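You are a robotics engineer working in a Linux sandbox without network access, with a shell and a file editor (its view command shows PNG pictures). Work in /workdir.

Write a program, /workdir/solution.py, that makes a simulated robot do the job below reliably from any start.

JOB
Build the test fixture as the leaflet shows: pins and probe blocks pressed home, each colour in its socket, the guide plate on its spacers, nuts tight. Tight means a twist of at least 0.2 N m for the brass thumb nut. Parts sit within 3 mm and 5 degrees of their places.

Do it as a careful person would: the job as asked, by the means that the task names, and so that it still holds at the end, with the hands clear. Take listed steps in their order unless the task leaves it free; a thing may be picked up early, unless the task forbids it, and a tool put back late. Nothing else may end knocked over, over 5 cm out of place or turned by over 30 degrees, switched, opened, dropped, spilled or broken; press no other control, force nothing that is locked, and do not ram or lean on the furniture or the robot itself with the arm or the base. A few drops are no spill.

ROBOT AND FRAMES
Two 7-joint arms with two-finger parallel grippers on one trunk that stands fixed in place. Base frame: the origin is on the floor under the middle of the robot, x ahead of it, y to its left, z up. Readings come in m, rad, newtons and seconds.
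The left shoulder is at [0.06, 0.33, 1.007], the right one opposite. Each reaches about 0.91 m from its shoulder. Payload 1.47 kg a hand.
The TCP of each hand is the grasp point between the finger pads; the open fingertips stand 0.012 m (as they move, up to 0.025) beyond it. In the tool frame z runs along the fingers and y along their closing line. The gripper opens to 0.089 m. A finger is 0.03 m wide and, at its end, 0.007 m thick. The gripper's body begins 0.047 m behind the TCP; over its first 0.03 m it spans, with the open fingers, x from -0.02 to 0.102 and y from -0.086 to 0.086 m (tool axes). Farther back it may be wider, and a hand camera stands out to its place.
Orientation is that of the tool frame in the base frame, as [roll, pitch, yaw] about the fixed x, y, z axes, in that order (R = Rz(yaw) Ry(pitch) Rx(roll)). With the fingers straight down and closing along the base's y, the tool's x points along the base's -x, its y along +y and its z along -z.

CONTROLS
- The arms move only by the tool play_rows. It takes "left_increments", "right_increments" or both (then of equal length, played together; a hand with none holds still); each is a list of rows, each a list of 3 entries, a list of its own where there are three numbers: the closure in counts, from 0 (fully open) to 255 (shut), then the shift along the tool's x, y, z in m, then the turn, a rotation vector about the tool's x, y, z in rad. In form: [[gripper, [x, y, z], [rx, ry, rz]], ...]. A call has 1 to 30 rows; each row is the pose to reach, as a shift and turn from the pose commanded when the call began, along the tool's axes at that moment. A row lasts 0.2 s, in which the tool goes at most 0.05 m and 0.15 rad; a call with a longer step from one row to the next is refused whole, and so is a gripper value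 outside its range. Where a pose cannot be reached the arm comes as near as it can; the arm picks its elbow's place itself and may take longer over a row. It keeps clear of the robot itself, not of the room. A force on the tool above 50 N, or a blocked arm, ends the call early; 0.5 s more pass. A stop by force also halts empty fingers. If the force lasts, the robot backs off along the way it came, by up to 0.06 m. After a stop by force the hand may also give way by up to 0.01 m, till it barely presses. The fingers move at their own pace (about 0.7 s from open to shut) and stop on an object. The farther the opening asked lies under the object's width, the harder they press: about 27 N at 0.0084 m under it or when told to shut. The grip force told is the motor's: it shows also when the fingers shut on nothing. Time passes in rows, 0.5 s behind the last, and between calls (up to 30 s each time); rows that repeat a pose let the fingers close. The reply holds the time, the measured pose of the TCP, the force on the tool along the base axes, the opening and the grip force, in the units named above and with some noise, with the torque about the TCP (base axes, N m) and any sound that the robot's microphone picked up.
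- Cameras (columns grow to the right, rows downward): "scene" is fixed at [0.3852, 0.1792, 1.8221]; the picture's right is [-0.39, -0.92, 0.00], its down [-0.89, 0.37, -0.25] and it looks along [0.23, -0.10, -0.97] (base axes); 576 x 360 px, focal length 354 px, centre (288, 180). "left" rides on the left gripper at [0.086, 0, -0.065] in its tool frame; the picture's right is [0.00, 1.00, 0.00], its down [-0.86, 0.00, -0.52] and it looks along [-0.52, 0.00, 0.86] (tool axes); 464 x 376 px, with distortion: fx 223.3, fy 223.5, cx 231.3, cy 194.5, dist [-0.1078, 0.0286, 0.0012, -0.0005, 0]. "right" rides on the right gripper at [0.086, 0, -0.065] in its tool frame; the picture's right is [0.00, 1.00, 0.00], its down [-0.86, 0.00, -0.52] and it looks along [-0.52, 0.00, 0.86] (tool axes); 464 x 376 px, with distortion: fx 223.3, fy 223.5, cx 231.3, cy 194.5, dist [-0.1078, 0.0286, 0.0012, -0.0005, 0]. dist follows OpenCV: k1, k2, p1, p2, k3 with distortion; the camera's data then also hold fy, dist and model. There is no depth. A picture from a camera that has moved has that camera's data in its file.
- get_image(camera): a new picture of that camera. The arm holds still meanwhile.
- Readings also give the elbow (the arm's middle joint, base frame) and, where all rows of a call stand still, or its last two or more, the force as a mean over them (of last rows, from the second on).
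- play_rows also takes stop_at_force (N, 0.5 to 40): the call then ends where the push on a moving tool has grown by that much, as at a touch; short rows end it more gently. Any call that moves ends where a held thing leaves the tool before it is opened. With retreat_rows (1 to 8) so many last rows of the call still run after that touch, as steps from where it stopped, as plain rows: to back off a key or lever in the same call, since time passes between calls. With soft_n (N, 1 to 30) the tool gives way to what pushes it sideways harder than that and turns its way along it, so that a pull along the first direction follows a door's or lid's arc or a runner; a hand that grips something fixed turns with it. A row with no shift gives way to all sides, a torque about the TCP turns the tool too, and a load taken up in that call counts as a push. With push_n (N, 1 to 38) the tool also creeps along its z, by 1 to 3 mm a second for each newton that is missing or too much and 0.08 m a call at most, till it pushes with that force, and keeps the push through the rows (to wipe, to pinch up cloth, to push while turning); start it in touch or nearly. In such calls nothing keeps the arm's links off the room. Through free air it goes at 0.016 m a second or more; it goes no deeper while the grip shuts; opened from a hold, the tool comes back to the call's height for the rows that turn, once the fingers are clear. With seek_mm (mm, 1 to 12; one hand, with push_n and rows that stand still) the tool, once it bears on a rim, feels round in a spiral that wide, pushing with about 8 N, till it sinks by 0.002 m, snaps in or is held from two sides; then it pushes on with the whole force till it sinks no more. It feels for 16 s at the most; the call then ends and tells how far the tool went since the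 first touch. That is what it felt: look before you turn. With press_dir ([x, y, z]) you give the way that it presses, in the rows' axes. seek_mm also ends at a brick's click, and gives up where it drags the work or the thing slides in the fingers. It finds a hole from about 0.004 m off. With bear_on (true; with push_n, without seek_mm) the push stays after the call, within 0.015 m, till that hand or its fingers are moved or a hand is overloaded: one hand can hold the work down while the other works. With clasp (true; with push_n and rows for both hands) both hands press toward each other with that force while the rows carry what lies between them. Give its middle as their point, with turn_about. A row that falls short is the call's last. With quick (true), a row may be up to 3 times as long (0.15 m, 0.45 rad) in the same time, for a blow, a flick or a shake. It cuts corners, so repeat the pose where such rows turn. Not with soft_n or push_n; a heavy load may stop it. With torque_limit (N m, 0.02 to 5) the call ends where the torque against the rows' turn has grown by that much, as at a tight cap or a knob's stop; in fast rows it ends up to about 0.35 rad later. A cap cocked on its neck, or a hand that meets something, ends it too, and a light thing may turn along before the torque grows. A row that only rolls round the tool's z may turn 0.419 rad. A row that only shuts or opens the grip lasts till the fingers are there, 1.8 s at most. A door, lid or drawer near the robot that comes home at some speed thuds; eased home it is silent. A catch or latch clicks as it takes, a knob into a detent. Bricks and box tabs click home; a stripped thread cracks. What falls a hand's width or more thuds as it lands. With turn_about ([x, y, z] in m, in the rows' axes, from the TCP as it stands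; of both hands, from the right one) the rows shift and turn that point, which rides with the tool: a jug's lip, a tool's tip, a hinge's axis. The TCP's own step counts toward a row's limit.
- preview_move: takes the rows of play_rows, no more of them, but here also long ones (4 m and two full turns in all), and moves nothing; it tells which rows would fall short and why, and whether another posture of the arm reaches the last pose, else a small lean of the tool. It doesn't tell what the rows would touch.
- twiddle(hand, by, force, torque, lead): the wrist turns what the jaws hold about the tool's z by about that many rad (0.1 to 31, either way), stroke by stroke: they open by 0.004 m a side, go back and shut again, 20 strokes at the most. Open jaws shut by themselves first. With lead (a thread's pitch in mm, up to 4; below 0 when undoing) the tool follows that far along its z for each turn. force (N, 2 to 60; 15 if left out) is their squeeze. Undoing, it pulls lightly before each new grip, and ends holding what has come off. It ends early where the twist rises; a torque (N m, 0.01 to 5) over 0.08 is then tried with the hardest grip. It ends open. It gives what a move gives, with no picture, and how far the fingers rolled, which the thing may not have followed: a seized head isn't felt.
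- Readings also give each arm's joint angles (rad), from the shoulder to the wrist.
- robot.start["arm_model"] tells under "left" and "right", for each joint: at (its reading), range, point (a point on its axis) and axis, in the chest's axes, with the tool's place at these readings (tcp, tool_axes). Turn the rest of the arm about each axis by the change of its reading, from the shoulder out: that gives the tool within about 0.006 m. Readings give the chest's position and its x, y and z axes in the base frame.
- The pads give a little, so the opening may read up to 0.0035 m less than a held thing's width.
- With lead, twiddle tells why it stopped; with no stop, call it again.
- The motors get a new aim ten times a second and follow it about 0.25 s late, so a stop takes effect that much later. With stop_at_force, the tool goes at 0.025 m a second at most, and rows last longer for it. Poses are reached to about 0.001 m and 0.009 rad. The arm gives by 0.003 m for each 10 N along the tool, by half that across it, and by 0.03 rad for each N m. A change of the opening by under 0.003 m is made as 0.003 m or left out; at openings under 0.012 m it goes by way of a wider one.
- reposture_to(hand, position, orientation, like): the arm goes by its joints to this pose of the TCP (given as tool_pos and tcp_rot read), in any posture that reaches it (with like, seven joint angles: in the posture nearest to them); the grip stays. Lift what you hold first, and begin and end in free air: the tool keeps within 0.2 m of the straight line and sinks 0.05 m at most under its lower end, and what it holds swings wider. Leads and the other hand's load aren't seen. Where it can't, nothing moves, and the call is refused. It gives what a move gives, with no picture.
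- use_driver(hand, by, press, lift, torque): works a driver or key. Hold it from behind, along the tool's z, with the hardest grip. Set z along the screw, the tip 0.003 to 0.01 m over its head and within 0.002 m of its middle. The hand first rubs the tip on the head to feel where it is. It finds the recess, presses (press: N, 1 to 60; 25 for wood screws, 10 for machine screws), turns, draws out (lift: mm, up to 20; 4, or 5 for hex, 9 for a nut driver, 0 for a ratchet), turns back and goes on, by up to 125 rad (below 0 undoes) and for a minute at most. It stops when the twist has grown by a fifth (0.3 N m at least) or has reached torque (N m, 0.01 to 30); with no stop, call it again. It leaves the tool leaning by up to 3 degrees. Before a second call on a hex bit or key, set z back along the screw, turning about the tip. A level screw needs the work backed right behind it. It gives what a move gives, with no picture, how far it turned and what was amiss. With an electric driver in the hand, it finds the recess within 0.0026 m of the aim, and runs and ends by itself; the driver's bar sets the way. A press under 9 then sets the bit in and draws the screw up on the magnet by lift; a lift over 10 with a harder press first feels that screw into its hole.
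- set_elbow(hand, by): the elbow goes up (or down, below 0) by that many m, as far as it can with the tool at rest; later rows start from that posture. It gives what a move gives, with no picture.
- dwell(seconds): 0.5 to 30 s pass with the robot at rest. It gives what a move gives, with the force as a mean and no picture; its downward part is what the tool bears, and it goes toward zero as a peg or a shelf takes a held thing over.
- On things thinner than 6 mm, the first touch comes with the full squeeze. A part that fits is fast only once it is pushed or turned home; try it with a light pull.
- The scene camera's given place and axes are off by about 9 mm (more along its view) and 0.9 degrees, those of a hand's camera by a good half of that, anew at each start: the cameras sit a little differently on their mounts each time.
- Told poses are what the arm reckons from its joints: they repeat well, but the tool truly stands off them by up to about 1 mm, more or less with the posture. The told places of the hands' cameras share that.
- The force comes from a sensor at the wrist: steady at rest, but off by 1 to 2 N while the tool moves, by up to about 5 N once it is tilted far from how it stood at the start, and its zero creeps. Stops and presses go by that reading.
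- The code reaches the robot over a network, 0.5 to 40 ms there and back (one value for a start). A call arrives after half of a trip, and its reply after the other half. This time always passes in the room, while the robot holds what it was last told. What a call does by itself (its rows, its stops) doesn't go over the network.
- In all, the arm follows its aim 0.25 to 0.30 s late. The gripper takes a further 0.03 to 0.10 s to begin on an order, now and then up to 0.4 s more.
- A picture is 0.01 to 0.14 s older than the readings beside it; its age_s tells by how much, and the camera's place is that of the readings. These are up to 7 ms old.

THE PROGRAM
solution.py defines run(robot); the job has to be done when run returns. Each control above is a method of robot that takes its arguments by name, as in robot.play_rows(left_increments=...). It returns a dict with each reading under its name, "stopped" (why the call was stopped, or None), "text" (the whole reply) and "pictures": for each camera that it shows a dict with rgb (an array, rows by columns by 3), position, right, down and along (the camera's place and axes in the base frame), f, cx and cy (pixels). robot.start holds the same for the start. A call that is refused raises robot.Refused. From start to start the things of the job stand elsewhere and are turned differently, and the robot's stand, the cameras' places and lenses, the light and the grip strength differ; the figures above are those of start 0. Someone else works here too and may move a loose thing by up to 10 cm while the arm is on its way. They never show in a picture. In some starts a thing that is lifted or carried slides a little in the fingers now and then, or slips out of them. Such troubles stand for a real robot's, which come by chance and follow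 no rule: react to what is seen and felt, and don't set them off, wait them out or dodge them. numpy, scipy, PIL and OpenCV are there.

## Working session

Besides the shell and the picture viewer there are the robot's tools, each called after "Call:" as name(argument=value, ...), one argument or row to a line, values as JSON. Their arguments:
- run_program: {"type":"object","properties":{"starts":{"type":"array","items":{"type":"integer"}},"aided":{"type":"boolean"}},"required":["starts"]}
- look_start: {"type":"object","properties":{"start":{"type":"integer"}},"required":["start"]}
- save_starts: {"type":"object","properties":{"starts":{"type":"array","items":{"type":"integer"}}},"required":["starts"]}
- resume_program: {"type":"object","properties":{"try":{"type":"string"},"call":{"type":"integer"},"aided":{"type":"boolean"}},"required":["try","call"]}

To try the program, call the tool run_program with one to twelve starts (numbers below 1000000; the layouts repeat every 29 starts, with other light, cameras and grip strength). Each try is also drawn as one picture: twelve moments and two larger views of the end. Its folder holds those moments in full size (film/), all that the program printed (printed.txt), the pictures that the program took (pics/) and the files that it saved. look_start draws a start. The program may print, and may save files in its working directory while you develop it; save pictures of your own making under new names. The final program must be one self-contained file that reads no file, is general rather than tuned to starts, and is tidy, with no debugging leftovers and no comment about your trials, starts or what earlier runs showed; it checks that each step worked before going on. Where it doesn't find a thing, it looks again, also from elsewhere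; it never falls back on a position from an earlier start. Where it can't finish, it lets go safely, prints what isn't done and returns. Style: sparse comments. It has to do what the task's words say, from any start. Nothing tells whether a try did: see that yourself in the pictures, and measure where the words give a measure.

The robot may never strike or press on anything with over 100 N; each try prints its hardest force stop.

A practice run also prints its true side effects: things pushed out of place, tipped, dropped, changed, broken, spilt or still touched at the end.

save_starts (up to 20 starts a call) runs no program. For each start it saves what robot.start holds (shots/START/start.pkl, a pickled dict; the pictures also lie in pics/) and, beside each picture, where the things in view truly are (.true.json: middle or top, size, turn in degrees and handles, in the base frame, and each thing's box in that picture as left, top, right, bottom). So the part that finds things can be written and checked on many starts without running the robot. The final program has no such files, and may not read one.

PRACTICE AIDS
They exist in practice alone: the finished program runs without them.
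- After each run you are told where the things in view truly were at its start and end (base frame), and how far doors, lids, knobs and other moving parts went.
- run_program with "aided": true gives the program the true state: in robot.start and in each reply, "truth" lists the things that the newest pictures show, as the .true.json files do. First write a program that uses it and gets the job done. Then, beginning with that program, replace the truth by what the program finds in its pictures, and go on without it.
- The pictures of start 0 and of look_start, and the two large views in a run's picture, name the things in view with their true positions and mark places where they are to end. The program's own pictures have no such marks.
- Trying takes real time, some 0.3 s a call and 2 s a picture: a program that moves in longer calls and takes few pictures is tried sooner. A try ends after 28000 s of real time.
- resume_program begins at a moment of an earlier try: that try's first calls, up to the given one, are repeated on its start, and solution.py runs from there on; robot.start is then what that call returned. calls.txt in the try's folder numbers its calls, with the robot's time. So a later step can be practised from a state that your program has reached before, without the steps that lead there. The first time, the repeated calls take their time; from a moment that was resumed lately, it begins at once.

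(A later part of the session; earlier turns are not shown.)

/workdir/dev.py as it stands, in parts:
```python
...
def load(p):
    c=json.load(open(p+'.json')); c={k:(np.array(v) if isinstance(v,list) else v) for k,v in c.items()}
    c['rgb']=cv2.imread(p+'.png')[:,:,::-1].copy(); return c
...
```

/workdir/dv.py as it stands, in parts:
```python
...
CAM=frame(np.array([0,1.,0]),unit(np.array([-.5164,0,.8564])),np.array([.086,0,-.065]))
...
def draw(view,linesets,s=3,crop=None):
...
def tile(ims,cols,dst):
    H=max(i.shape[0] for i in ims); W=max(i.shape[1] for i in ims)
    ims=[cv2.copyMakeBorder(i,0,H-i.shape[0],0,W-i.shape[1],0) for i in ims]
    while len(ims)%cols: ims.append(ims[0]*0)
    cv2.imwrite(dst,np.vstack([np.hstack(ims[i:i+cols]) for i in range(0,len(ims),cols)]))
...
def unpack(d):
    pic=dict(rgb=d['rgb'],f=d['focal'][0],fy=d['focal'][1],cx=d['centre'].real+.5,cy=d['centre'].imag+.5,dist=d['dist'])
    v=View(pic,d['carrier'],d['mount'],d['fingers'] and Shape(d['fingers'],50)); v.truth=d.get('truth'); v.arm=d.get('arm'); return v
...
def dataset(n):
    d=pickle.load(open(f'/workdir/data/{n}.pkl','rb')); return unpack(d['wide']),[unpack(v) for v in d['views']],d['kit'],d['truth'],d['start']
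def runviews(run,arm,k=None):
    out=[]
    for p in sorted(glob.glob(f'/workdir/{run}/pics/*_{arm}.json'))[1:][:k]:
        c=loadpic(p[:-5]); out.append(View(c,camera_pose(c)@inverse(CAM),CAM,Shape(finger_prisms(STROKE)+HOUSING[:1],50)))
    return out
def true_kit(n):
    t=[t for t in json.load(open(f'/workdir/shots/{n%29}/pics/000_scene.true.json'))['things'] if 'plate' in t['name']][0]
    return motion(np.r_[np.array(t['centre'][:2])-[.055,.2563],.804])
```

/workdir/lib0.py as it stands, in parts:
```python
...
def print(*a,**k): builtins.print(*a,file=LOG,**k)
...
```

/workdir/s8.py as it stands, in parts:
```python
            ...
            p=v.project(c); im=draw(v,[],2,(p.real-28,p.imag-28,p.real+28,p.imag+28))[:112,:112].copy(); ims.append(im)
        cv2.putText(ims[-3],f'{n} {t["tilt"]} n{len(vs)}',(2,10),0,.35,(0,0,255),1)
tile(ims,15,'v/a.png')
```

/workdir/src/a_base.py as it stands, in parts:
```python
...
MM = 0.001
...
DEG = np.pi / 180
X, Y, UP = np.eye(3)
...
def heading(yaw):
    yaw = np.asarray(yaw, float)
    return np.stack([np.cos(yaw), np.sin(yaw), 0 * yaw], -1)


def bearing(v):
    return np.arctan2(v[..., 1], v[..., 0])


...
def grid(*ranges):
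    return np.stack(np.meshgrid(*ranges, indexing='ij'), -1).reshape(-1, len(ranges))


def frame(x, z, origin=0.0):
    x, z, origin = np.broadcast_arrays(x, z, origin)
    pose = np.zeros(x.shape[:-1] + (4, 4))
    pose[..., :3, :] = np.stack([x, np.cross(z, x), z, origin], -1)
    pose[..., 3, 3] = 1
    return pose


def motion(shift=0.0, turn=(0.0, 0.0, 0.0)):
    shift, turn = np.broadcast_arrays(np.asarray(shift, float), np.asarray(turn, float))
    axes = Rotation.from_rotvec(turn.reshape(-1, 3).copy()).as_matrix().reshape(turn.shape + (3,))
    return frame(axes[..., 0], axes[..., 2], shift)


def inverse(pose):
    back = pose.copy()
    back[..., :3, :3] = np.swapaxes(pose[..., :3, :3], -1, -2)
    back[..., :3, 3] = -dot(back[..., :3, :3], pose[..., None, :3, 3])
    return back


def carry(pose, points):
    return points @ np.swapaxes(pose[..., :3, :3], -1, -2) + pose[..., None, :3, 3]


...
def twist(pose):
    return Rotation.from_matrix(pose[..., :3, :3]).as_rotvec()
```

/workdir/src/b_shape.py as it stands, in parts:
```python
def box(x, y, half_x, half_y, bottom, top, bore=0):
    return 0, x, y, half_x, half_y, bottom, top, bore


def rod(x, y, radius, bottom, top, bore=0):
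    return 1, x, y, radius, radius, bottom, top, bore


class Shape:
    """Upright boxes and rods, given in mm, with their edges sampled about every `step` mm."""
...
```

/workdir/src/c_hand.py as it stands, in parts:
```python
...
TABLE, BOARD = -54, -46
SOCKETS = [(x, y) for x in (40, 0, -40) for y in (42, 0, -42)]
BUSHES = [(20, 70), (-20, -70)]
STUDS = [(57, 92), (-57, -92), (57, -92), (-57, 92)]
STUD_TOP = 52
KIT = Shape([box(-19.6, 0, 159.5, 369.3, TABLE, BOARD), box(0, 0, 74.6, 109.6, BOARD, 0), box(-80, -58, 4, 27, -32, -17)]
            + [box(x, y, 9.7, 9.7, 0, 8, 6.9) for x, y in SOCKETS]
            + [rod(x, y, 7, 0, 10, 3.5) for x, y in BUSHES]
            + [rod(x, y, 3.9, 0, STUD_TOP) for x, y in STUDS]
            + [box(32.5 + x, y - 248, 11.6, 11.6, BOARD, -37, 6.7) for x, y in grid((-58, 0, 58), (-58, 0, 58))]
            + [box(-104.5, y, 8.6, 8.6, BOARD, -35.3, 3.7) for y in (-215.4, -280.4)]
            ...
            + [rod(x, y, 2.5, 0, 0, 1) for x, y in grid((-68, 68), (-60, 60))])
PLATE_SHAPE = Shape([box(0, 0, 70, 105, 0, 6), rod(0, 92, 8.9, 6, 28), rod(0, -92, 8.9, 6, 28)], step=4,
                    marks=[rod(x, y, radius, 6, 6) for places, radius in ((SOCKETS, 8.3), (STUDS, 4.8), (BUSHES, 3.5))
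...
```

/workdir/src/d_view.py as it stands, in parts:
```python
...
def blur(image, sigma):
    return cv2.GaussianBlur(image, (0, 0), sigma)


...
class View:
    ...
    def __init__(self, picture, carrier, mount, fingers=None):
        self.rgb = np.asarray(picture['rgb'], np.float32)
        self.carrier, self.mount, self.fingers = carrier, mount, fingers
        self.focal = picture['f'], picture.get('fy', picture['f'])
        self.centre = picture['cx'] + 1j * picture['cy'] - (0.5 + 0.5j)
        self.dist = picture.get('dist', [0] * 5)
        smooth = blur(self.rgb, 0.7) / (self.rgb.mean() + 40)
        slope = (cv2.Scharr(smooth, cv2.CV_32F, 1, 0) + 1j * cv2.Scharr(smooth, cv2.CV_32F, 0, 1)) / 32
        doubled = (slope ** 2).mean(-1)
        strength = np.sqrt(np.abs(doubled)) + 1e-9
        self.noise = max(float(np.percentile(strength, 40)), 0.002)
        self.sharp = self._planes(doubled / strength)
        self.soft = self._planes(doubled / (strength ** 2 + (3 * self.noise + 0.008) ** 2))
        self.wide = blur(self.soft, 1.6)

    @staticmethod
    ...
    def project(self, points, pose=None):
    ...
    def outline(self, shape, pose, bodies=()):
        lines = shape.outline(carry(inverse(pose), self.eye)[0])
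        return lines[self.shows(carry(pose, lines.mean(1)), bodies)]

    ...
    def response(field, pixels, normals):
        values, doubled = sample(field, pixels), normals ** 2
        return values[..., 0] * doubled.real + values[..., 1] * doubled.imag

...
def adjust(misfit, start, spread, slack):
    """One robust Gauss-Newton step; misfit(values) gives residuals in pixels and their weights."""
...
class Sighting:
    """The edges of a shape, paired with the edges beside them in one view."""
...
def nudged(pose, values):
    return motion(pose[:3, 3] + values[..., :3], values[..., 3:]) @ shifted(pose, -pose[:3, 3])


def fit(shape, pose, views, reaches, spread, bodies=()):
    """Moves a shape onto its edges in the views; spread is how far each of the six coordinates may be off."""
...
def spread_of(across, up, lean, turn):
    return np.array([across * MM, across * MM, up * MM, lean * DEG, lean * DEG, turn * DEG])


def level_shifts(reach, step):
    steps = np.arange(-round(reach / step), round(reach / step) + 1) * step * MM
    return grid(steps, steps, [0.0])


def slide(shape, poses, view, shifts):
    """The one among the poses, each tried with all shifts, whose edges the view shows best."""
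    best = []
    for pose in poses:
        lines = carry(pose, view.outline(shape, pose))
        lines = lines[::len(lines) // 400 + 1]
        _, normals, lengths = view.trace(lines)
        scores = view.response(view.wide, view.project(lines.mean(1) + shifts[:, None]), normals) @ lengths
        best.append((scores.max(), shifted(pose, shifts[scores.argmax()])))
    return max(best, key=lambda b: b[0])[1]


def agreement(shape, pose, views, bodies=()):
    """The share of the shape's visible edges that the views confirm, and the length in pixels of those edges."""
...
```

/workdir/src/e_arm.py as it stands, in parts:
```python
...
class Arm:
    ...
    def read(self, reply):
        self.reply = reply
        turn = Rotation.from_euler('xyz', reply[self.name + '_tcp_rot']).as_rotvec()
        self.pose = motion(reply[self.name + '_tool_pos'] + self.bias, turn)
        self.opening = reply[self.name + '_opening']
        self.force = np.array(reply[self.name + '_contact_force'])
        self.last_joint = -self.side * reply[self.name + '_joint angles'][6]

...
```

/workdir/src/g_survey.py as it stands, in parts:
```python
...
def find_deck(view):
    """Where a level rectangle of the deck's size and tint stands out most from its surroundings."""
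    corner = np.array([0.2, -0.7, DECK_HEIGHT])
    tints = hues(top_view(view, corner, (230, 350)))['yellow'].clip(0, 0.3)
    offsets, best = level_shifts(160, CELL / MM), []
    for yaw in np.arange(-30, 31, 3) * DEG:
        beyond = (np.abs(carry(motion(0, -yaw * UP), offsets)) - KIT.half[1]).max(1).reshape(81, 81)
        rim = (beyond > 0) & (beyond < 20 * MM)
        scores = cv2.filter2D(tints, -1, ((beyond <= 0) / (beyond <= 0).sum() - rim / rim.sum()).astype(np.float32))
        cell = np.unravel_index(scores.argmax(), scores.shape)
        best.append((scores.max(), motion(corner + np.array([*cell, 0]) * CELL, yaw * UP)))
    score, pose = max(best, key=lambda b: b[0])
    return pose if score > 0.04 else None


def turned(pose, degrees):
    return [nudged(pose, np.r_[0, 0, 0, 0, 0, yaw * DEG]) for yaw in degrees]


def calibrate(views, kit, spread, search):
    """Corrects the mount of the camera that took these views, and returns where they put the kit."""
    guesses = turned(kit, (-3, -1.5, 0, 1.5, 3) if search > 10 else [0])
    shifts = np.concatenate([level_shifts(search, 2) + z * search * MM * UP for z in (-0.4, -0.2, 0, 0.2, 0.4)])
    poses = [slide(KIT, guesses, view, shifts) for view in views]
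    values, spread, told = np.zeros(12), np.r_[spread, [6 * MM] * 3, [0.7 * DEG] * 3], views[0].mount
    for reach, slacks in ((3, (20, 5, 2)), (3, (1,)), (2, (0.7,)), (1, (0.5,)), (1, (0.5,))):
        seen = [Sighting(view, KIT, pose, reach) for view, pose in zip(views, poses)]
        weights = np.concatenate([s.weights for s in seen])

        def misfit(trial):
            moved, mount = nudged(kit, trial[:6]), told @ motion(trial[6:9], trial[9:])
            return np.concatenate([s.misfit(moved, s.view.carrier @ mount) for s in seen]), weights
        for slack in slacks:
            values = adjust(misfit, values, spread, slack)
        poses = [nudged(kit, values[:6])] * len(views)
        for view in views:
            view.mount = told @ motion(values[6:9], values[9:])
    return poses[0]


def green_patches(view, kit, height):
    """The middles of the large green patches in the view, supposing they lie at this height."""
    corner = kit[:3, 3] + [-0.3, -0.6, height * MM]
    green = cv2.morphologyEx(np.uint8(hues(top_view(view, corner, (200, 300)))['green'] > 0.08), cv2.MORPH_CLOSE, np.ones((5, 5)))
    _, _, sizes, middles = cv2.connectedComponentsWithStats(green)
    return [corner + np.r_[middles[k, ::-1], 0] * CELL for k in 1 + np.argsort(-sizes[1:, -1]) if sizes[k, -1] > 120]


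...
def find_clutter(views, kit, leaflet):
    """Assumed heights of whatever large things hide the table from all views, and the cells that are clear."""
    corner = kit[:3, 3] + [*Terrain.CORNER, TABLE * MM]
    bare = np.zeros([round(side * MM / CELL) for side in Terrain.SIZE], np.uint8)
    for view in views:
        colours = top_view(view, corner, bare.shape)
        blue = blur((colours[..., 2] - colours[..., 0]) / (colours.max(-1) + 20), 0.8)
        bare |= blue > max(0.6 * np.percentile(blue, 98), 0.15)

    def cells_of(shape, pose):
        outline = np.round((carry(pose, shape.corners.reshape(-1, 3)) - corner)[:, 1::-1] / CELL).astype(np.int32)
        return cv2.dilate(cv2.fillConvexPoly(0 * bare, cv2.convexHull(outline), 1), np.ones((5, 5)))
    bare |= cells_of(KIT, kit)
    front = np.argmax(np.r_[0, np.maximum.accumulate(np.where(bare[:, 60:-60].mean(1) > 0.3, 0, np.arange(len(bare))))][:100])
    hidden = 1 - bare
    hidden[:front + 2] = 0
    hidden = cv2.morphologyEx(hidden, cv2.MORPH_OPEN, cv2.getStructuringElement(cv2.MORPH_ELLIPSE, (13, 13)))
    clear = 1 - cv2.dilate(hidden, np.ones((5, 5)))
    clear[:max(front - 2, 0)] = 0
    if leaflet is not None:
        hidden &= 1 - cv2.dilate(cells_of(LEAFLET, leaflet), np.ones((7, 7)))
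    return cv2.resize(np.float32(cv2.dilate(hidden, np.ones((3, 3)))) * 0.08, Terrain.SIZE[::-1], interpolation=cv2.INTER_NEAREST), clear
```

```bash
cd /workdir && python3 - <<'EOF'
p='src/d_view.py'; s=open(p).read()
s=s.replace("        self.wide = blur(self.soft, 1.6)\n","")
s=s.replace('''    best = []
    for pose in poses:
        lines = carry(pose, view.outline(shape, pose))''','''    field, best = blur(view.soft, max(1.6, 0.5 / np.linalg.norm(view.eye - poses[0][:3, 3]))), []
    for pose in poses:
        lines = carry(pose, view.outline(shape, pose))''')
s=s.replace('''        scores = view.response(view.wide, view.project(lines.mean(1) + shifts[:, None]), normals) @ lengths
''','''        scores = np.concatenate([view.response(field, view.project(lines.mean(1) + some[:, None]), normals) @ lengths
                                 for some in np.array_split(shifts, len(shifts) // 400 + 1)])
''')
s=s.replace('''def level_shifts(reach, step):
    steps = np.arange(-round(reach / step), round(reach / step) + 1) * step * MM
    return grid(steps, steps, [0.0])
''','''def level_shifts(reach, step, heights=(0,)):
    steps = np.arange(-round(reach / step), round(reach / step) + 1) * step
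    return grid(steps, steps, heights) * MM
''')
open(p,'w').write(s)
p='src/g_survey.py'; s=open(p).read()
a=s.index('def calibrate('); b=s.index("    values, spread, told")
s=s[:a]+'''def spot_kit(view, guess, search, turn):
    """Where the view shows the kit, within so many mm and degrees of the guess."""
    shifts = level_shifts(search, 2.5, np.arange(-15, 16, 5))
    pose = slide(KIT, turned(guess, np.arange(-turn, turn + 1, 2)), view, shifts)
    return fit(KIT, pose, [view], (4, 2), spread_of(3, 5, 1, 2))


def calibrate(views, poses, kit, spread):
    """Corrects the mount of the camera whose views show the kit in these poses, and returns where the kit is."""
'''+s[b:]
open(p,'w').write(s)
EOF
cat > c1.py <<'EOF'
from dv import *
import sys
for n in map(int,sys.argv[1:]):
  for arm in('left','right'):
    vs=runviews(f'runs/023_start{n}',arm,10); K=true_kit(n); t0=time.time()
    k=spot_kit(vs[0],nudged(K,np.r_[.04,-.03,-.004,0,0,.05]),55,6); e0=(k-K)[:3,3]*1e3
    k=frame(heading(bearing(k[:3,0])),UP,k[:3,3])
    k=calibrate(vs[:4],[spot_kit(v,k,30,0) for v in vs[:4]],k,spread_of(20,15,.1,4)); e1=(k-K)[:3,3]*1e3; ag=np.array([agreement(KIT,k,[v])[0] for v in vs[:4]])
    for v in vs: v.mount=vs[0].mount
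    k=calibrate(vs,[k]*len(vs),k,spread_of(3,3,.1,1)); e2=(k-K)[:3,3]*1e3
    print(n,arm[0],e0.round(),e1.round(1),ag,e2.round(1),twist(k)/DEG,round(time.time()-t0))
EOF
export OMP_NUM_THREADS=1; (python3 c1.py 12 14 16 17 > /tmp/o1 2>&1 &  python3 c1.py 18 19 20 25 > /tmp/o2 2>&1; wait); cat /tmp/o1 /tmp/o2
```

```text
12 l [-2. -3. -5.] [-0.7  0.4 -0.2] [0.67 0.67 0.69 0.68] [-0.9  0.4  0. ] [ 0.    0.13 -0.  ] 10
12 r [-3.  2.  3.] [-0.8 -0.6  1.1] [0.74 0.72 0.69 0.72] [-0.8 -0.4  0.7] [-0.    0.05 -0.02] 8
14 l [ 2. -5. -5.] [-0.6  0.2 -0.1] [0.63 0.67 0.6  0.63] [-0.5  0.2 -0.5] [-0.03  0.17 -0.01] 9
14 r [  2.   1. -12.] [-0.3 -1.3  1.5] [0.74 0.73 0.78 0.71] [-0.3 -1.1  1.5] [-0.01  0.16 -0.05] 9
16 l [5. 3. 4.] [0.9 0.2 1.1] [0.65 0.61 0.7  0.67] [1.  0.2 0.8] [-0.11 -0.15  0.08] 8
16 r [0. 5. 6.] [1.3 0.4 1.7] [0.76 0.74 0.71 0.74] [1.3 0.6 1.3] [ 0.05 -0.   -0.04] 8
17 l [-3.  0.  2.] [-0.  -0.2 -0. ] [0.7  0.74 0.68 0.68] [-0.  -0.2 -0.2] [-0.12  0.21 -0.  ] 7
17 r [ 2. -4. 12.] [0.8 0.2 0.3] [0.68 0.71 0.7  0.76] [0.8 0.2 0.3] [-0.22  0.18 -0.07] 5
18 l [2. 8. 7.] [ 0.1 -0.1  0.1] [0.68 0.74 0.67 0.75] [ 0.1 -0.1  0.1] [ 0.01  0.06 -0.11] 8
18 r [ 3. -1.  2.] [-1.3  1.2  1.3] [0.68 0.73 0.24 0.28] [-0.2  0.5  1.8] [ 0.13 -0.13 -0.27] 6
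19 l [ 2. -1. -5.] [ 0.3  0.6 -0.2] [0.67 0.7  0.68 0.7 ] [ 0.3  0.7 -0.5] [ 0.03  0.19 -0.05] 9
19 r [ 1.  7. 11.] [-0.6  1.7  1.6] [0.78 0.71 0.77 0.72] [-0.6  1.8  0.7] [ 0.01  0.15 -0.06] 8
20 l [ 2. -4.  4.] [1.3 0.8 0.6] [0.68 0.65 0.66 0.67] [1.2 0.9 0.7] [-0.05 -0.16 -0.02] 8
20 r [ 1. -2. -2.] [0.5 1.  1.1] [0.67 0.64 0.68 0.65] [0.5 1.  1.1] [-0.01  0.09 -0.09] 8
25 l [ 3.  4. -9.] [-0.2  0.7 -0. ] [0.69 0.74 0.71 0.69] [-0.1  0.7 -0.2] [-0.    0.16  0.06] 8
25 r [-3. -1.  3.] [-1.  -1.1  0.3] [0.72 0.72 0.7  0.71] [-1.1 -1.1  0.2] [-0.06  0.18 -0.12] 8
```

```bash
cd /workdir && cat > c2.py <<'EOF'
from dv import *
n=18; vs=runviews(f'runs/023_start{n}','right',10); K=true_kit(n); ims=[]
for v in vs[:4]:
    k=spot_kit(v,K,30,0); print((k-K)[:3,3]*1e3,twist(k)/DEG,agreement(KIT,k,[v]),v.eye-K[:3,3])
    ims.append(draw(v,[carry(k,v.outline(KIT,k))],1))
tile(ims,4,'v/a.png')
EOF
python3 c2.py
```

```text
[ 2.58 -0.7   3.09] [-0.4   0.64 -0.12] (np.float64(0.6842110271128438), np.float64(4797.287073980054)) [ 0.05 -0.    0.25]
[ 3.06 -1.19  1.6 ] [-0.14  0.63  0.15] (np.float64(0.7305798119499988), np.float64(4727.330992127532)) [ 0.05 -0.09  0.17]
[-4.56  3.44  5.94] [ 0.38 -0.74  0.07] (np.float64(0.40698721118349596), np.float64(5321.951935127467)) [0.03 0.11 0.16]
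[-10.2    5.14  -4.9 ] [-0.11 -0.47  0.2 ] (np.float64(0.2671989823010866), np.float64(5008.514480426117)) [ 0.03 -0.11  0.16]
```

View /workdir/v/a.png

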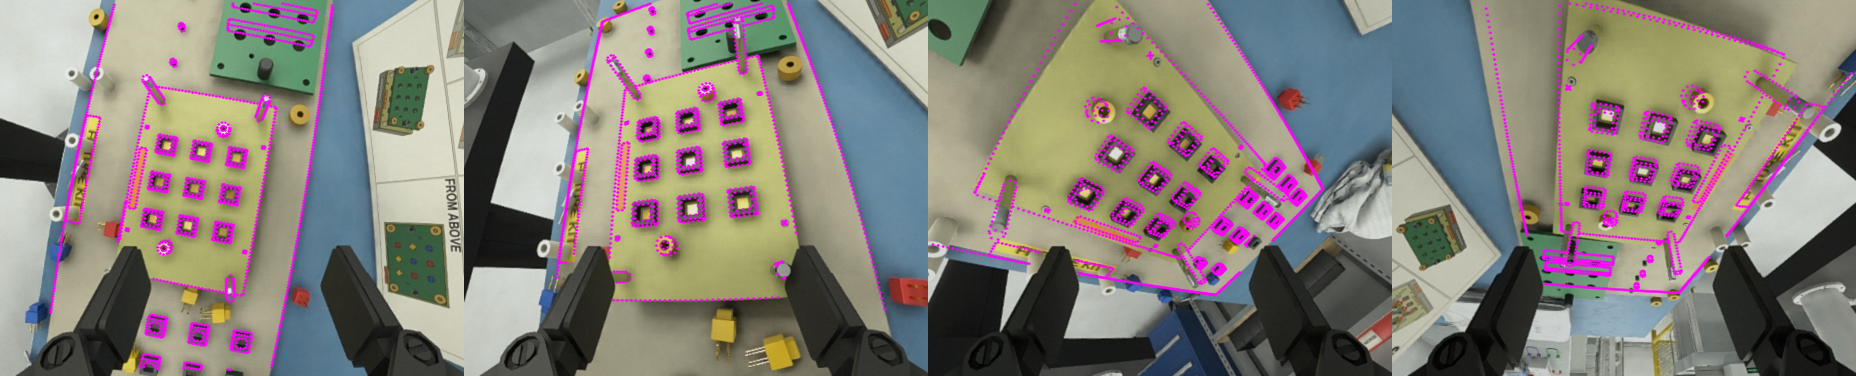

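```bash
cd /workdir && python3 - <<'EOF'
p='src/g_survey.py'; s=open(p).read()
a=s.index('def spot_kit('); b=s.index("    for reach, slacks in")
s=s[:a]+'''def calibrate(views, kit, spread, search, turn=0):
    """Corrects the mount of the camera that took the views, and returns where they put the kit.

    The last view may show the kit off its supposed pose by `search` mm and `turn` degrees."""
    shifts = level_shifts(search, 2.5, np.linspace(-1, 1, 7) * min(search, 15))
    found = slide(KIT, turned(kit, np.arange(-turn, turn + 1, 2)), views[-1], shifts)
    poses = [kit] * (len(views) - 1) + [fit(KIT, found, views[-1:], (5, 4, 3, 2), spread_of(3, 5, 1, 2))]
    values, spread, told = np.zeros(12), np.r_[spread, [6 * MM] * 3, [0.7 * DEG] * 3], views[0].mount
'''+s[b:]
open(p,'w').write(s)
p='src/d_view.py'; s=open(p).read()
s=s.replace('''    return np.array([across * MM, across * MM, up * MM, lean * DEG, lean * DEG, turn * DEG])''','''    return np.array([across * MM, across * MM, up * MM, lean * DEG, lean * DEG, turn * DEG]) + 1e-7''')
open(p,'w').write(s)
EOF
cat > c1.py <<'EOF'
from dv import *
import sys
for n in map(int,sys.argv[1:]):
  for arm in('left','right'):
    vs=runviews(f'runs/023_start{n}',arm,10); K=true_kit(n); t0=time.time()
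    k=nudged(K,np.r_[.04,-.03,-.004,0,0,.05])
    for c in range(1,5):
        k=calibrate(vs[:c],k,spread_of(50 if c==1 else 15,8,0,4),55 if c==1 else 22,6*(c==1))
        for v in vs: v.mount=vs[0].mount
    e1=(k-K)[:3,3]*1e3; ag=np.array([agreement(KIT,k,[v])[0] for v in vs[:4]])
    k=calibrate(vs,k,spread_of(3,3,0,1),0); e2=(k-K)[:3,3]*1e3
    print(n,arm[0],e1.round(1),ag,e2.round(1),twist(k)/DEG,round(time.time()-t0))
EOF
export OMP_NUM_THREADS=1; (python3 c1.py 12 14 16 17 > /tmp/o1 2>&1 &  python3 c1.py 18 19 20 25 > /tmp/o2 2>&1; wait); cat /tmp/o1 /tmp/o2
```

```text
12 l [-0.8  0.4 -0.1] [0.67 0.67 0.69 0.68] [-0.9  0.4  0. ] [0. 0. 0.] 12
12 r [-0.8 -0.6  1.1] [0.74 0.72 0.69 0.72] [-0.8 -0.4  0.7] [-0.    0.   -0.03] 9
14 l [-0.7  0.2 -0.1] [0.63 0.67 0.6  0.63] [-0.6  0.2 -0.3] [-0.  0. -0.] 10
14 r [-0.3 -1.2  1.6] [0.75 0.73 0.78 0.71] [-0.3 -1.1  1.6] [ 0.    0.   -0.07] 9
16 l [0.9 0.3 1. ] [0.65 0.61 0.71 0.67] [1.  0.2 0.8] [-0.   -0.    0.05] 9
16 r [1.3 0.4 1.7] [0.76 0.74 0.71 0.74] [1.3 0.6 1.2] [ 0.    0.   -0.04] 10
17 l [-0.1 -0.2  0. ] [0.7  0.74 0.68 0.67] [-0.1 -0.2 -0.1] [-0.  0.  0.] 10
17 r [0.8 0.3 0.5] [0.68 0.71 0.69 0.75] [0.8 0.3 0.5] [-0.   0.  -0.2] 9
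18 l [ 0.1 -0.1  0.1] [0.68 0.74 0.67 0.75] [ 0.1 -0.1  0.1] [ 0.    0.   -0.11] 10
18 r [-1.8  2.1  1.1] [0.67 0.72 0.23 0.27] [-0.8  1.3  1.7] [ 0.   -0.   -0.43] 8
19 l [ 0.2  0.6 -0.1] [0.67 0.7  0.68 0.7 ] [ 0.2  0.7 -0.4] [ 0.    0.   -0.02] 10
19 r [-0.6  1.7  1.5] [0.77 0.71 0.76 0.71] [-0.6  1.8  0.8] [ 0.    0.   -0.08] 10
20 l [1.4 0.8 0.6] [0.67 0.65 0.66 0.66] [1.2 0.9 0.6] [-0.   -0.   -0.04] 10
20 r [0.5 1.  1.1] [0.67 0.64 0.68 0.65] [0.4 1.  1.1] [-0.    0.   -0.09] 10
25 l [-0.2  0.7  0.1] [0.68 0.74 0.71 0.69] [-0.2  0.7 -0.2] [0.   0.   0.07] 10
25 r [-1.1 -1.1  0.3] [0.72 0.71 0.7  0.71] [-1.2 -1.1  0.3] [-0.    0.   -0.15] 10
```

```bash
cd /workdir && cat > c2.py <<'EOF'
from dv import *
n=18; vs=runviews(f'runs/023_start{n}','right',10); K=true_kit(n); ims=[]
k=calibrate(vs[:1],K,spread_of(15,8,0,4),22); vs[1].mount=vs[0].mount; k=calibrate(vs[:2],k,spread_of(.3,.3,0,4),22)
print((k-K)[:3,3]*1e3,(inverse(CAM)@vs[0].mount)[:3,3]*1e3,twist(inverse(CAM)@vs[0].mount)/DEG)
for v in vs[2:4]:
    v.mount=vs[0].mount
    k2=k
    for i in range(6): k2=fit(KIT,k2,[v],(8,6,4,2),spread_of(10,10,3,3)); print((k2-K)[:3,3]*1e3,twist(k2)/DEG,agreement(KIT,k2,[v])[0])
    ims+=[draw(v,[carry(k,v.outline(KIT,k))],1),draw(v,[carry(k2,v.outline(KIT,k2))],1)]
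tile(ims,4,'v/a.png')
EOF
python3 c2.py; cat runs/023_start18/pics/036_right.json | tr -d ' \n' | cut -c1-700; echo;  cat runs/023_start18/pics/032_right.json | tr -d ' \n' | cut -c1-700
```

```text
[3.97 1.16 0.99] [-1.06 -1.46  1.45] [ 0.19  0.67 -0.59]
[1.61 1.63 1.91] [-0.18  0.24  0.39] 0.3109615887665888
[-0.17  2.4   2.56] [-0.16 -0.35  0.61] 0.3700609988592378
[-1.99  2.9   3.3 ] [-0.05 -0.98  0.77] 0.41121907966830296
[-2.71  2.84  3.59] [ 0.05 -1.26  0.8 ] 0.429379036234218
[-2.78  2.79  3.65] [ 0.08 -1.3   0.78] 0.43043852720856945
[-2.81  2.76  3.65] [ 0.09 -1.31  0.76] 0.43055264112120833
[ 3.81  2.13 -1.64] [0.32 1.95 0.45] 0.1475779385105631
[ 5.19  3.08 -2.24] [0.23 2.47 0.35] 0.16763088947259427
[ 6.91  3.71 -2.68] [0.1  3.13 0.3 ] 0.1893274795725453
[ 7.35  3.97 -2.77] [0.03 3.32 0.27] 0.19357441677115905
[ 7.92  3.96 -2.91] [0.02 3.54 0.26] 0.19688148495398042
[ 8.88  3.94 -3.36] [0.08 3.86 0.31] 0.20429632529879957
{"position":[0.6769,0.0893,0.9662],"right":[0.6049,-0.7054,0.3695],"down":[-0.7594,-0.3713,0.5343],"along":[-0.2398,-0.6038,-0.7602],"f":223.3,"cx":231.3,"cy":194.5,"fy":223.5,"dist":[-0.1078,0.0286,0.0012,-0.0005,0],"model":"radial","age_s":0.085}

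{"position":[0.6952,-0.1126,0.972],"right":[0.9616,-0.0411,-0.2713],"down":[-0.1287,-0.9408,-0.3138],"along":[-0.2424,0.3366,-0.91],"f":223.3,"cx":231.3,"cy":194.5,"fy":223.5,"dist":[-0.1078,0.0286,0.0012,-0.0005,0],"model":"radial","age_s":0.083}
```

View /workdir/v/a.png

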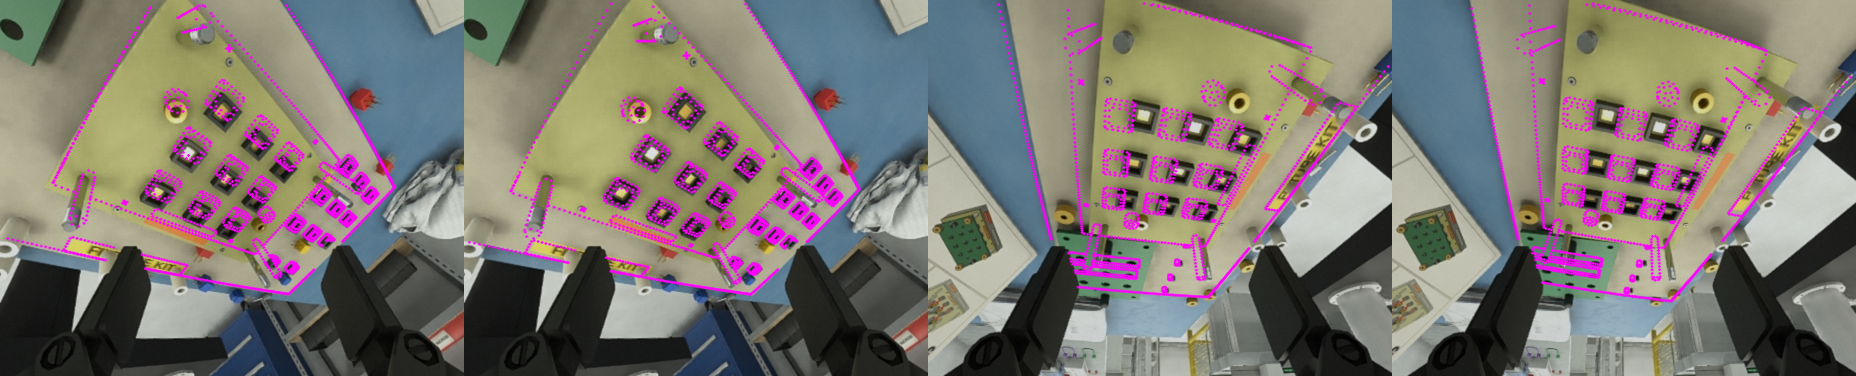

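```bash
cd /workdir && python3 - <<'EOF'
p='src/c_hand.py'; s=open(p).read()
a=s.index('KIT = Shape('); b=s.index('PLATE_SHAPE =')
s=s[:a]+'''FIXTURE = Shape([box(0, 0, 74.6, 109.6, BOARD, 0), box(-80, -58, 4, 27, -32, -17)]
                + [box(x, y, 9.7, 9.7, 0, 8, 6.9) for x, y in SOCKETS]
                + [rod(x, y, 7, 0, 10, 3.5) for x, y in BUSHES]
                + [rod(x, y, 3.9, 0, STUD_TOP) for x, y in STUDS], step=3,
                marks=[box(-67, 0, 4.1, 35.2, 0, 0)] + [rod(x, y, 2.5, 0, 0, 1) for x, y in grid((-68, 68), (-60, 60))])
TRAY = Shape([box(-19.6, 0, 159.5, 369.3, TABLE, BOARD)]
             + [box(32.5 + x, y - 248, 11.6, 11.6, BOARD, -37, 6.7) for x, y in grid((-58, 0, 58), (-58, 0, 58))]
             + [box(-104.5, y, 8.6, 8.6, BOARD, -35.3, 3.7) for y in (-215.4, -280.4)]
             + [rod(-69.7, y, 3.7, BOARD, -37.6) for y in (167, 223, 279, 335)]
             + [box(55, y, 60, 4.5, BOARD, -34) for y in (236.5, 276.5)],
             step=4, marks=[box(-168, 0, 10.8, 75, BOARD, BOARD)])
'''+s[b:]
s=s.replace('PLATE_SHAPE','PLATE')
open(p,'w').write(s)
p='src/g_survey.py'; s=open(p).read()
s=s.replace("KIT.half[1]","FIXTURE.half[0]").replace("slide(KIT,","slide(FIXTURE,").replace("fit(KIT,","fit(FIXTURE,").replace("Sighting(view, KIT,","Sighting(view, FIXTURE,").replace("cells_of(KIT,","cells_of(TRAY,")
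open(p,'w').write(s)
EOF
cat > c1.py <<'EOF'
from dv import *
import sys
for n in map(int,sys.argv[1:]):
  for arm in('left','right'):
    vs=runviews(f'runs/023_start{n}',arm,10); K=true_kit(n); t0=time.time()
    k=nudged(K,np.r_[.04,-.03,-.004,0,0,.05])
    for c in range(1,5):
        k=calibrate(vs[:c],k,spread_of(50 if c==1 else 15,8,0,4),55 if c==1 else 22,6*(c==1))
        for v in vs: v.mount=vs[0].mount
    e1=(k-K)[:3,3]*1e3; ag=np.array([agreement(FIXTURE,k,[v])[0] for v in vs[:4]])
    if len(vs)<5: continue
    t=fit(TRAY,k,vs[4:],(3,2,1),spread_of(3,3,0,1),[(FIXTURE,k)])
    print(n,arm[0],e1.round(1),ag,twist(k)[2].round(4),(t-k)[:3,3].round(4)*1e3,twist(t)[2].round(4),round(time.time()-t0))
EOF
export OMP_NUM_THREADS=1; (python3 c1.py 12 14 16 17 > /tmp/o1 2>&1 &  python3 c1.py 15 19 20 25 > /tmp/o2 2>&1; wait); cat /tmp/o1 /tmp/o2
```

```text
12 l [-0.7  0.4  0. ] [0.73 0.71 0.74 0.7 ] 0.0032 [-0.5 -0.1 -0.2] 0.0013 4
12 r [-0.8 -0.6  1.3] [0.73 0.71 0.77 0.77] 0.0009 [-0.3  0.2  0.2] -0.0005 5
14 l [-0.5  0.2 -0.1] [0.63 0.64 0.64 0.62] 0.0089 [ 0.7 -0.1  0.3] 0.0057 5
14 r [-0.2 -1.2  2. ] [0.73 0.71 0.78 0.76] 0.0082 [-0.9  0.4 -0.1] 0.0049 3
16 l [1.  0.2 0.9] [0.65 0.65 0.71 0.68] 0.0055 [ 0.5  0.8 -1.6] 0.0038 3
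16 r [1.3 0.4 1.9] [0.74 0.72 0.79 0.79] -0.0027 [-0.2  0.5 -0.5] -0.0015 3
17 l [ 0.  -0.2  0.1] [0.73 0.73 0.75 0.7 ] -0.004 [-1.1 -0.  -0.4] -0.0031 5
15 l [ 0.1  1.1 -0.4] [0.74 0.7  0.75 0.76] 0.0026 [-0.7 -0.1 -0. ] 0.0016 4
15 r [-1.1  0.9  0.5] [0.69 0.69 0.67 0.72] 0.0056 [-1.  -0.2 -0.3] 0.0037 4
19 l [ 0.3  0.6 -0. ] [0.71 0.67 0.73 0.7 ] 0.0011 [-0.1  0.5 -0.4] 0.0003 3
19 r [-0.6  1.7  1.3] [0.75 0.7  0.75 0.77] -0.0085 [-0.1  0.1 -0.3] -0.0046 4
20 l [1.5 0.8 0.7] [0.7  0.69 0.71 0.64] -0.0047 [-1.2  0.1 -1.2] -0.0031 4
20 r [0.6 1.  1.1] [0.65 0.68 0.67 0.67] 0.0016 [-0.8  0.2 -0.3] 0.0006 4
25 l [-0.1  0.7  0. ] [0.73 0.73 0.75 0.68] -0.0016 [-1.   0.6 -0.9] -0.0004 5
25 r [-1.  -1.   0.3] [0.7  0.7  0.77 0.69] -0.0024 [-0.4 -0.2  0.1] -0.0025 4
```

```bash
cd /workdir && python3 - <<'EOF'
p='src/g_survey.py'; s=open(p).read()
a=s.index('def calibrate('); b=s.index("def green_patches")
s=s[:a]+'''def locate(shape, guess, view, search, turn=0, step=2.5):
    """Where the view shows a shape that is within so many mm and degrees of the guess."""
    shifts = level_shifts(search, step, np.linspace(-1, 1, 7) * min(search, 15))
    found = slide(shape, turned(guess, np.arange(-turn, turn + 1, 2)), view, shifts)
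    return fit(shape, found, [view], (5, 4, 3, 2), spread_of(3, 5, 1, 2))


def calibrate(views, bodies, mount, spread):
    """The mount of the camera that took the views and the poses of the bodies in them, adjusted together."""
    values = np.zeros((1 + len(bodies)) * 6)
    spread = np.r_[spread_of(6, 8, 0.7, 0.7), np.tile(spread, len(bodies))]
    shapes, poses = zip(*bodies)

    def unpacked(trial):
        return mount @ motion(trial[:3], trial[3:6]), [nudged(pose, by) for pose, by in zip(poses, trial[6:].reshape(-1, 6))]
    for reach, slacks in ((3, (20, 5, 2)), (3, (1,)), (2, (0.7,)), (1, (0.5,)), (1, (0.5,))):
        placed = list(zip(shapes, unpacked(values)[1]))
        seen = [(k, Sighting(view, *body, reach, placed)) for view in views for k, body in enumerate(placed)]
        weights = np.concatenate([s.weights for _, s in seen])

        def misfit(trial):
            camera, moved = unpacked(trial)
            return np.concatenate([s.misfit(moved[k], s.view.carrier @ camera) for k, s in seen]), weights
        for slack in slacks:
            values = adjust(misfit, values, spread, slack)
        for view in views:
            view.mount = unpacked(values)[0]
    return unpacked(values)


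def align(view, pose, seen):
    """Moves the view's camera on its mount so that what it saw in one pose lies in the other."""
    view.mount = inverse(view.carrier) @ pose @ inverse(seen) @ view.pose


'''+s[b:]
open(p,'w').write(s)
EOF
cat > c1.py <<'EOF'
from dv import *
import sys
for n in map(int,sys.argv[1:]):
  for arm in('left','right'):
    vs=runviews(f'runs/023_start{n}',arm,10); K=true_kit(n); t0=time.time()
    k=nudged(K,np.r_[.04,-.03,-.004,0,0,.05]); m=CAM
    for c in range(1,5):
        vs[c-1].mount=m
        align(vs[c-1],k,locate(FIXTURE,k,vs[c-1],55 if c==1 else 22,6*(c==1)))
        m,(k,)=calibrate(vs[:c],[(FIXTURE,k)],CAM,spread_of(50 if c==1 else 15,8,0,4))
    e1=(k-K)[:3,3]*1e3; ag=np.array([agreement(FIXTURE,k,[v])[0] for v in vs[:4]])
    if len(vs)<5: continue
    for v in vs: v.mount=m
    m,(k,t)=calibrate(vs,[(FIXTURE,k),(TRAY,k)],m,spread_of(3,3,0,1))
    print(n,arm[0],e1.round(1),ag,(k-K)[:3,3].round(4)*1e3,twist(k)[2].round(4),(t-k)[:3,3].round(4)*1e3,twist(t)[2].round(4),round(time.time()-t0))
EOF
export OMP_NUM_THREADS=1; (python3 c1.py 12 14 16 17 > /tmp/o1 2>&1 &  python3 c1.py 15 19 20 25 > /tmp/o2 2>&1; wait); cat /tmp/o1 /tmp/o2
```

```text
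12 l [-0.7  0.4  0. ] [0.73 0.71 0.74 0.7 ] [-0.8  0.4  0.1] -0.0 [-0.4  0.1 -0.2] 0.0 7
12 r [-0.8 -0.6  1.3] [0.73 0.71 0.77 0.77] [-0.7 -0.5  1. ] 0.0009 [-0.4  0.2 -0.2] 0.0003 5
14 l [-0.5  0.2 -0.1] [0.63 0.64 0.64 0.62] [-0.4  0.2 -0.4] -0.0006 [-0.5  0.1 -0.1] -0.0005 7
14 r [-0.2 -1.2  2. ] [0.73 0.71 0.78 0.76] [-0.3 -1.2  1.8] -0.0001 [-0.5  0.3 -0.2] 0.0 8
16 l [1.  0.2 0.9] [0.65 0.65 0.71 0.68] [1.  0.2 0.8] 0.0008 [-0.1 -0.2 -0.1] 0.001 7
16 r [1.3 0.4 1.9] [0.74 0.72 0.79 0.79] [1.3 0.6 1.5] 0.0001 [-0.3  0.2 -0.3] -0.0 7
17 l [ 0.  -0.2  0.1] [0.73 0.73 0.75 0.7 ] [ 0.  -0.2  0. ] 0.0003 [-0.6 -0.2 -0.4] -0.0003 8
15 l [ 0.1  1.1 -0.4] [0.74 0.7  0.75 0.76] [ 0.2  1.1 -0.3] 0.0014 [-0.6  0.1 -0.4] 0.0012 7
15 r [-1.1  0.9  0.6] [0.69 0.69 0.67 0.72] [-1.1  0.8  0.6] 0.0011 [-0.5 -0.  -0.1] 0.0008 8
19 l [ 0.3  0.6 -0. ] [0.71 0.67 0.73 0.7 ] [ 0.4  0.7 -0.2] -0.0011 [-0.5  0.4 -0.3] -0.0011 7
19 r [-0.6  1.7  1.4] [0.75 0.7  0.75 0.77] [-0.5  1.7  1. ] 0.0002 [-0.6  0.2 -0.2] 0.0001 7
20 l [1.5 0.8 0.7] [0.7  0.69 0.71 0.64] [1.3 0.9 0.8] -0.0008 [-0.2  0.2 -0.5] -0.0003 7
20 r [0.6 1.  1.1] [0.65 0.68 0.67 0.67] [0.5 1.  1.1] -0.0002 [-0.4  0.1 -0.2] -0.0006 7
25 l [-0.1  0.7  0. ] [0.73 0.73 0.75 0.68] [-0.   0.7 -0.2] 0.0006 [-0.5  0.1 -0.2] 0.001 7
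25 r [-1.  -1.   0.3] [0.7  0.7  0.77 0.69] [-1.  -1.1  0.2] -0.0009 [-0.6 -0.1  0. ] -0.001 6
```

```bash
cd /workdir && sed -i 's/TRAY = Shape(\[box(-19.6, 0, 159.5, 369.3/TRAY = Shape([box(-20, 0, 159.5, 369.3/' src/c_hand.py && cat > mkdata.py <<'EOF'
from dv import *
import sys
def pk(view): return dict(rgb=view.rgb.astype(np.uint8), carrier=view.carrier, focal=view.focal, centre=view.centre, dist=view.dist, mount=view.mount, fingers=view.fingers and view.fingers.prisms, arm=getattr(view,'arm',None))
for run in sys.argv[1:]:
    n=int(run.split('start')[1]); d=pickle.load(open(f'{run}/survey.pkl','rb')); K=true_kit(n); B=[(FIXTURE,K),(TRAY,K)]
    out=[];rest={}
    for arm in('left','right'):
        vs=runviews(run,arm); k=K; m=CAM
        for c in range(1,5):
            vs[c-1].mount=m
            align(vs[c-1],k,locate(FIXTURE,k,vs[c-1],22))
            m,(k,)=calibrate(vs[:c],[(FIXTURE,k)],CAM,spread_of(15,8,0,4))
        for v in vs: v.mount=m
        m,(k,t)=calibrate(vs[:10],[(FIXTURE,k),(TRAY,k)],m,spread_of(3,3,0,1))
        for v in vs:
            v.mount=m; v.arm=arm; v.carrier=K@inverse(k)@v.carrier
            v.carrier=K@inverse(fit(TRAY,K,[v],(3,2,1),spread_of(.7,.4,0,0),B))@v.carrier
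        e=10+2*(arm=='right'); out+=vs[3:e]; rest[arm]=vs[e:]
    close=[(t,[pk(rest[e['arm']].pop(0)) for e in es]) for t,es in d['close']]
    wide=unpack(d['wide'])
    pickle.dump(dict(wide=d['wide'],views=[pk(v) for v in out],kit=K,truth=d['truth'],start=d['start'],close=close),open(f'data/{n}.pkl','wb'))
    print(n,agreement(FIXTURE,K,[wide]))
EOF
export OMP_NUM_THREADS=1; (python3 mkdata.py runs/022_start13 runs/023_start{12,14,15} > /tmp/o1 2>&1 &  python3 mkdata.py runs/023_start{16,19,20,25} > /tmp/o2 2>&1; wait); cat /tmp/o1 /tmp/o2
cat > c3.py <<'EOF'
from dv import *
ims=[]
for n in (12,13,14,15,16,19,20,25):
    for t,es in pickle.load(open(f'data/{n}.pkl','rb'))['close']:
        if 'spacer' in t['name'] and t['tilt']==0: continue
        if 'block' in t['name'] and t['tilt']==90 and n not in(12,16): continue
        for e in es:
            v=unpack(e); p=v.project(np.array(t['centre'])); ims.append(draw(v,[],1,(p.real-60,p.imag-60,p.real+60,p.imag+60))[:120,:120].copy())
        cv2.putText(ims[-2],f'{n} {t["tilt"]}',(2,10),0,.35,(0,0,255),1)
tile(ims,14,'v/a.png')
EOF
python3 c3.py
```

```text
13 (np.float64(0.6837859033174222), np.float64(1579.5504743539252))
12 (np.float64(0.5865218571694394), np.float64(1451.1717968884066))
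14 (np.float64(0.6548618555508576), np.float64(1314.6217235255158))
15 (np.float64(0.611020316752443), np.float64(1291.8893408081904))
16 (np.float64(0.582655177549329), np.float64(1021.4198867753521))
19 (np.float64(0.6277008043428193), np.float64(1371.2233795165662))
20 (np.float64(0.6080439997286535), np.float64(1429.5221543666428))
25 (np.float64(0.5462403136576625), np.float64(1086.9100552797677))
```

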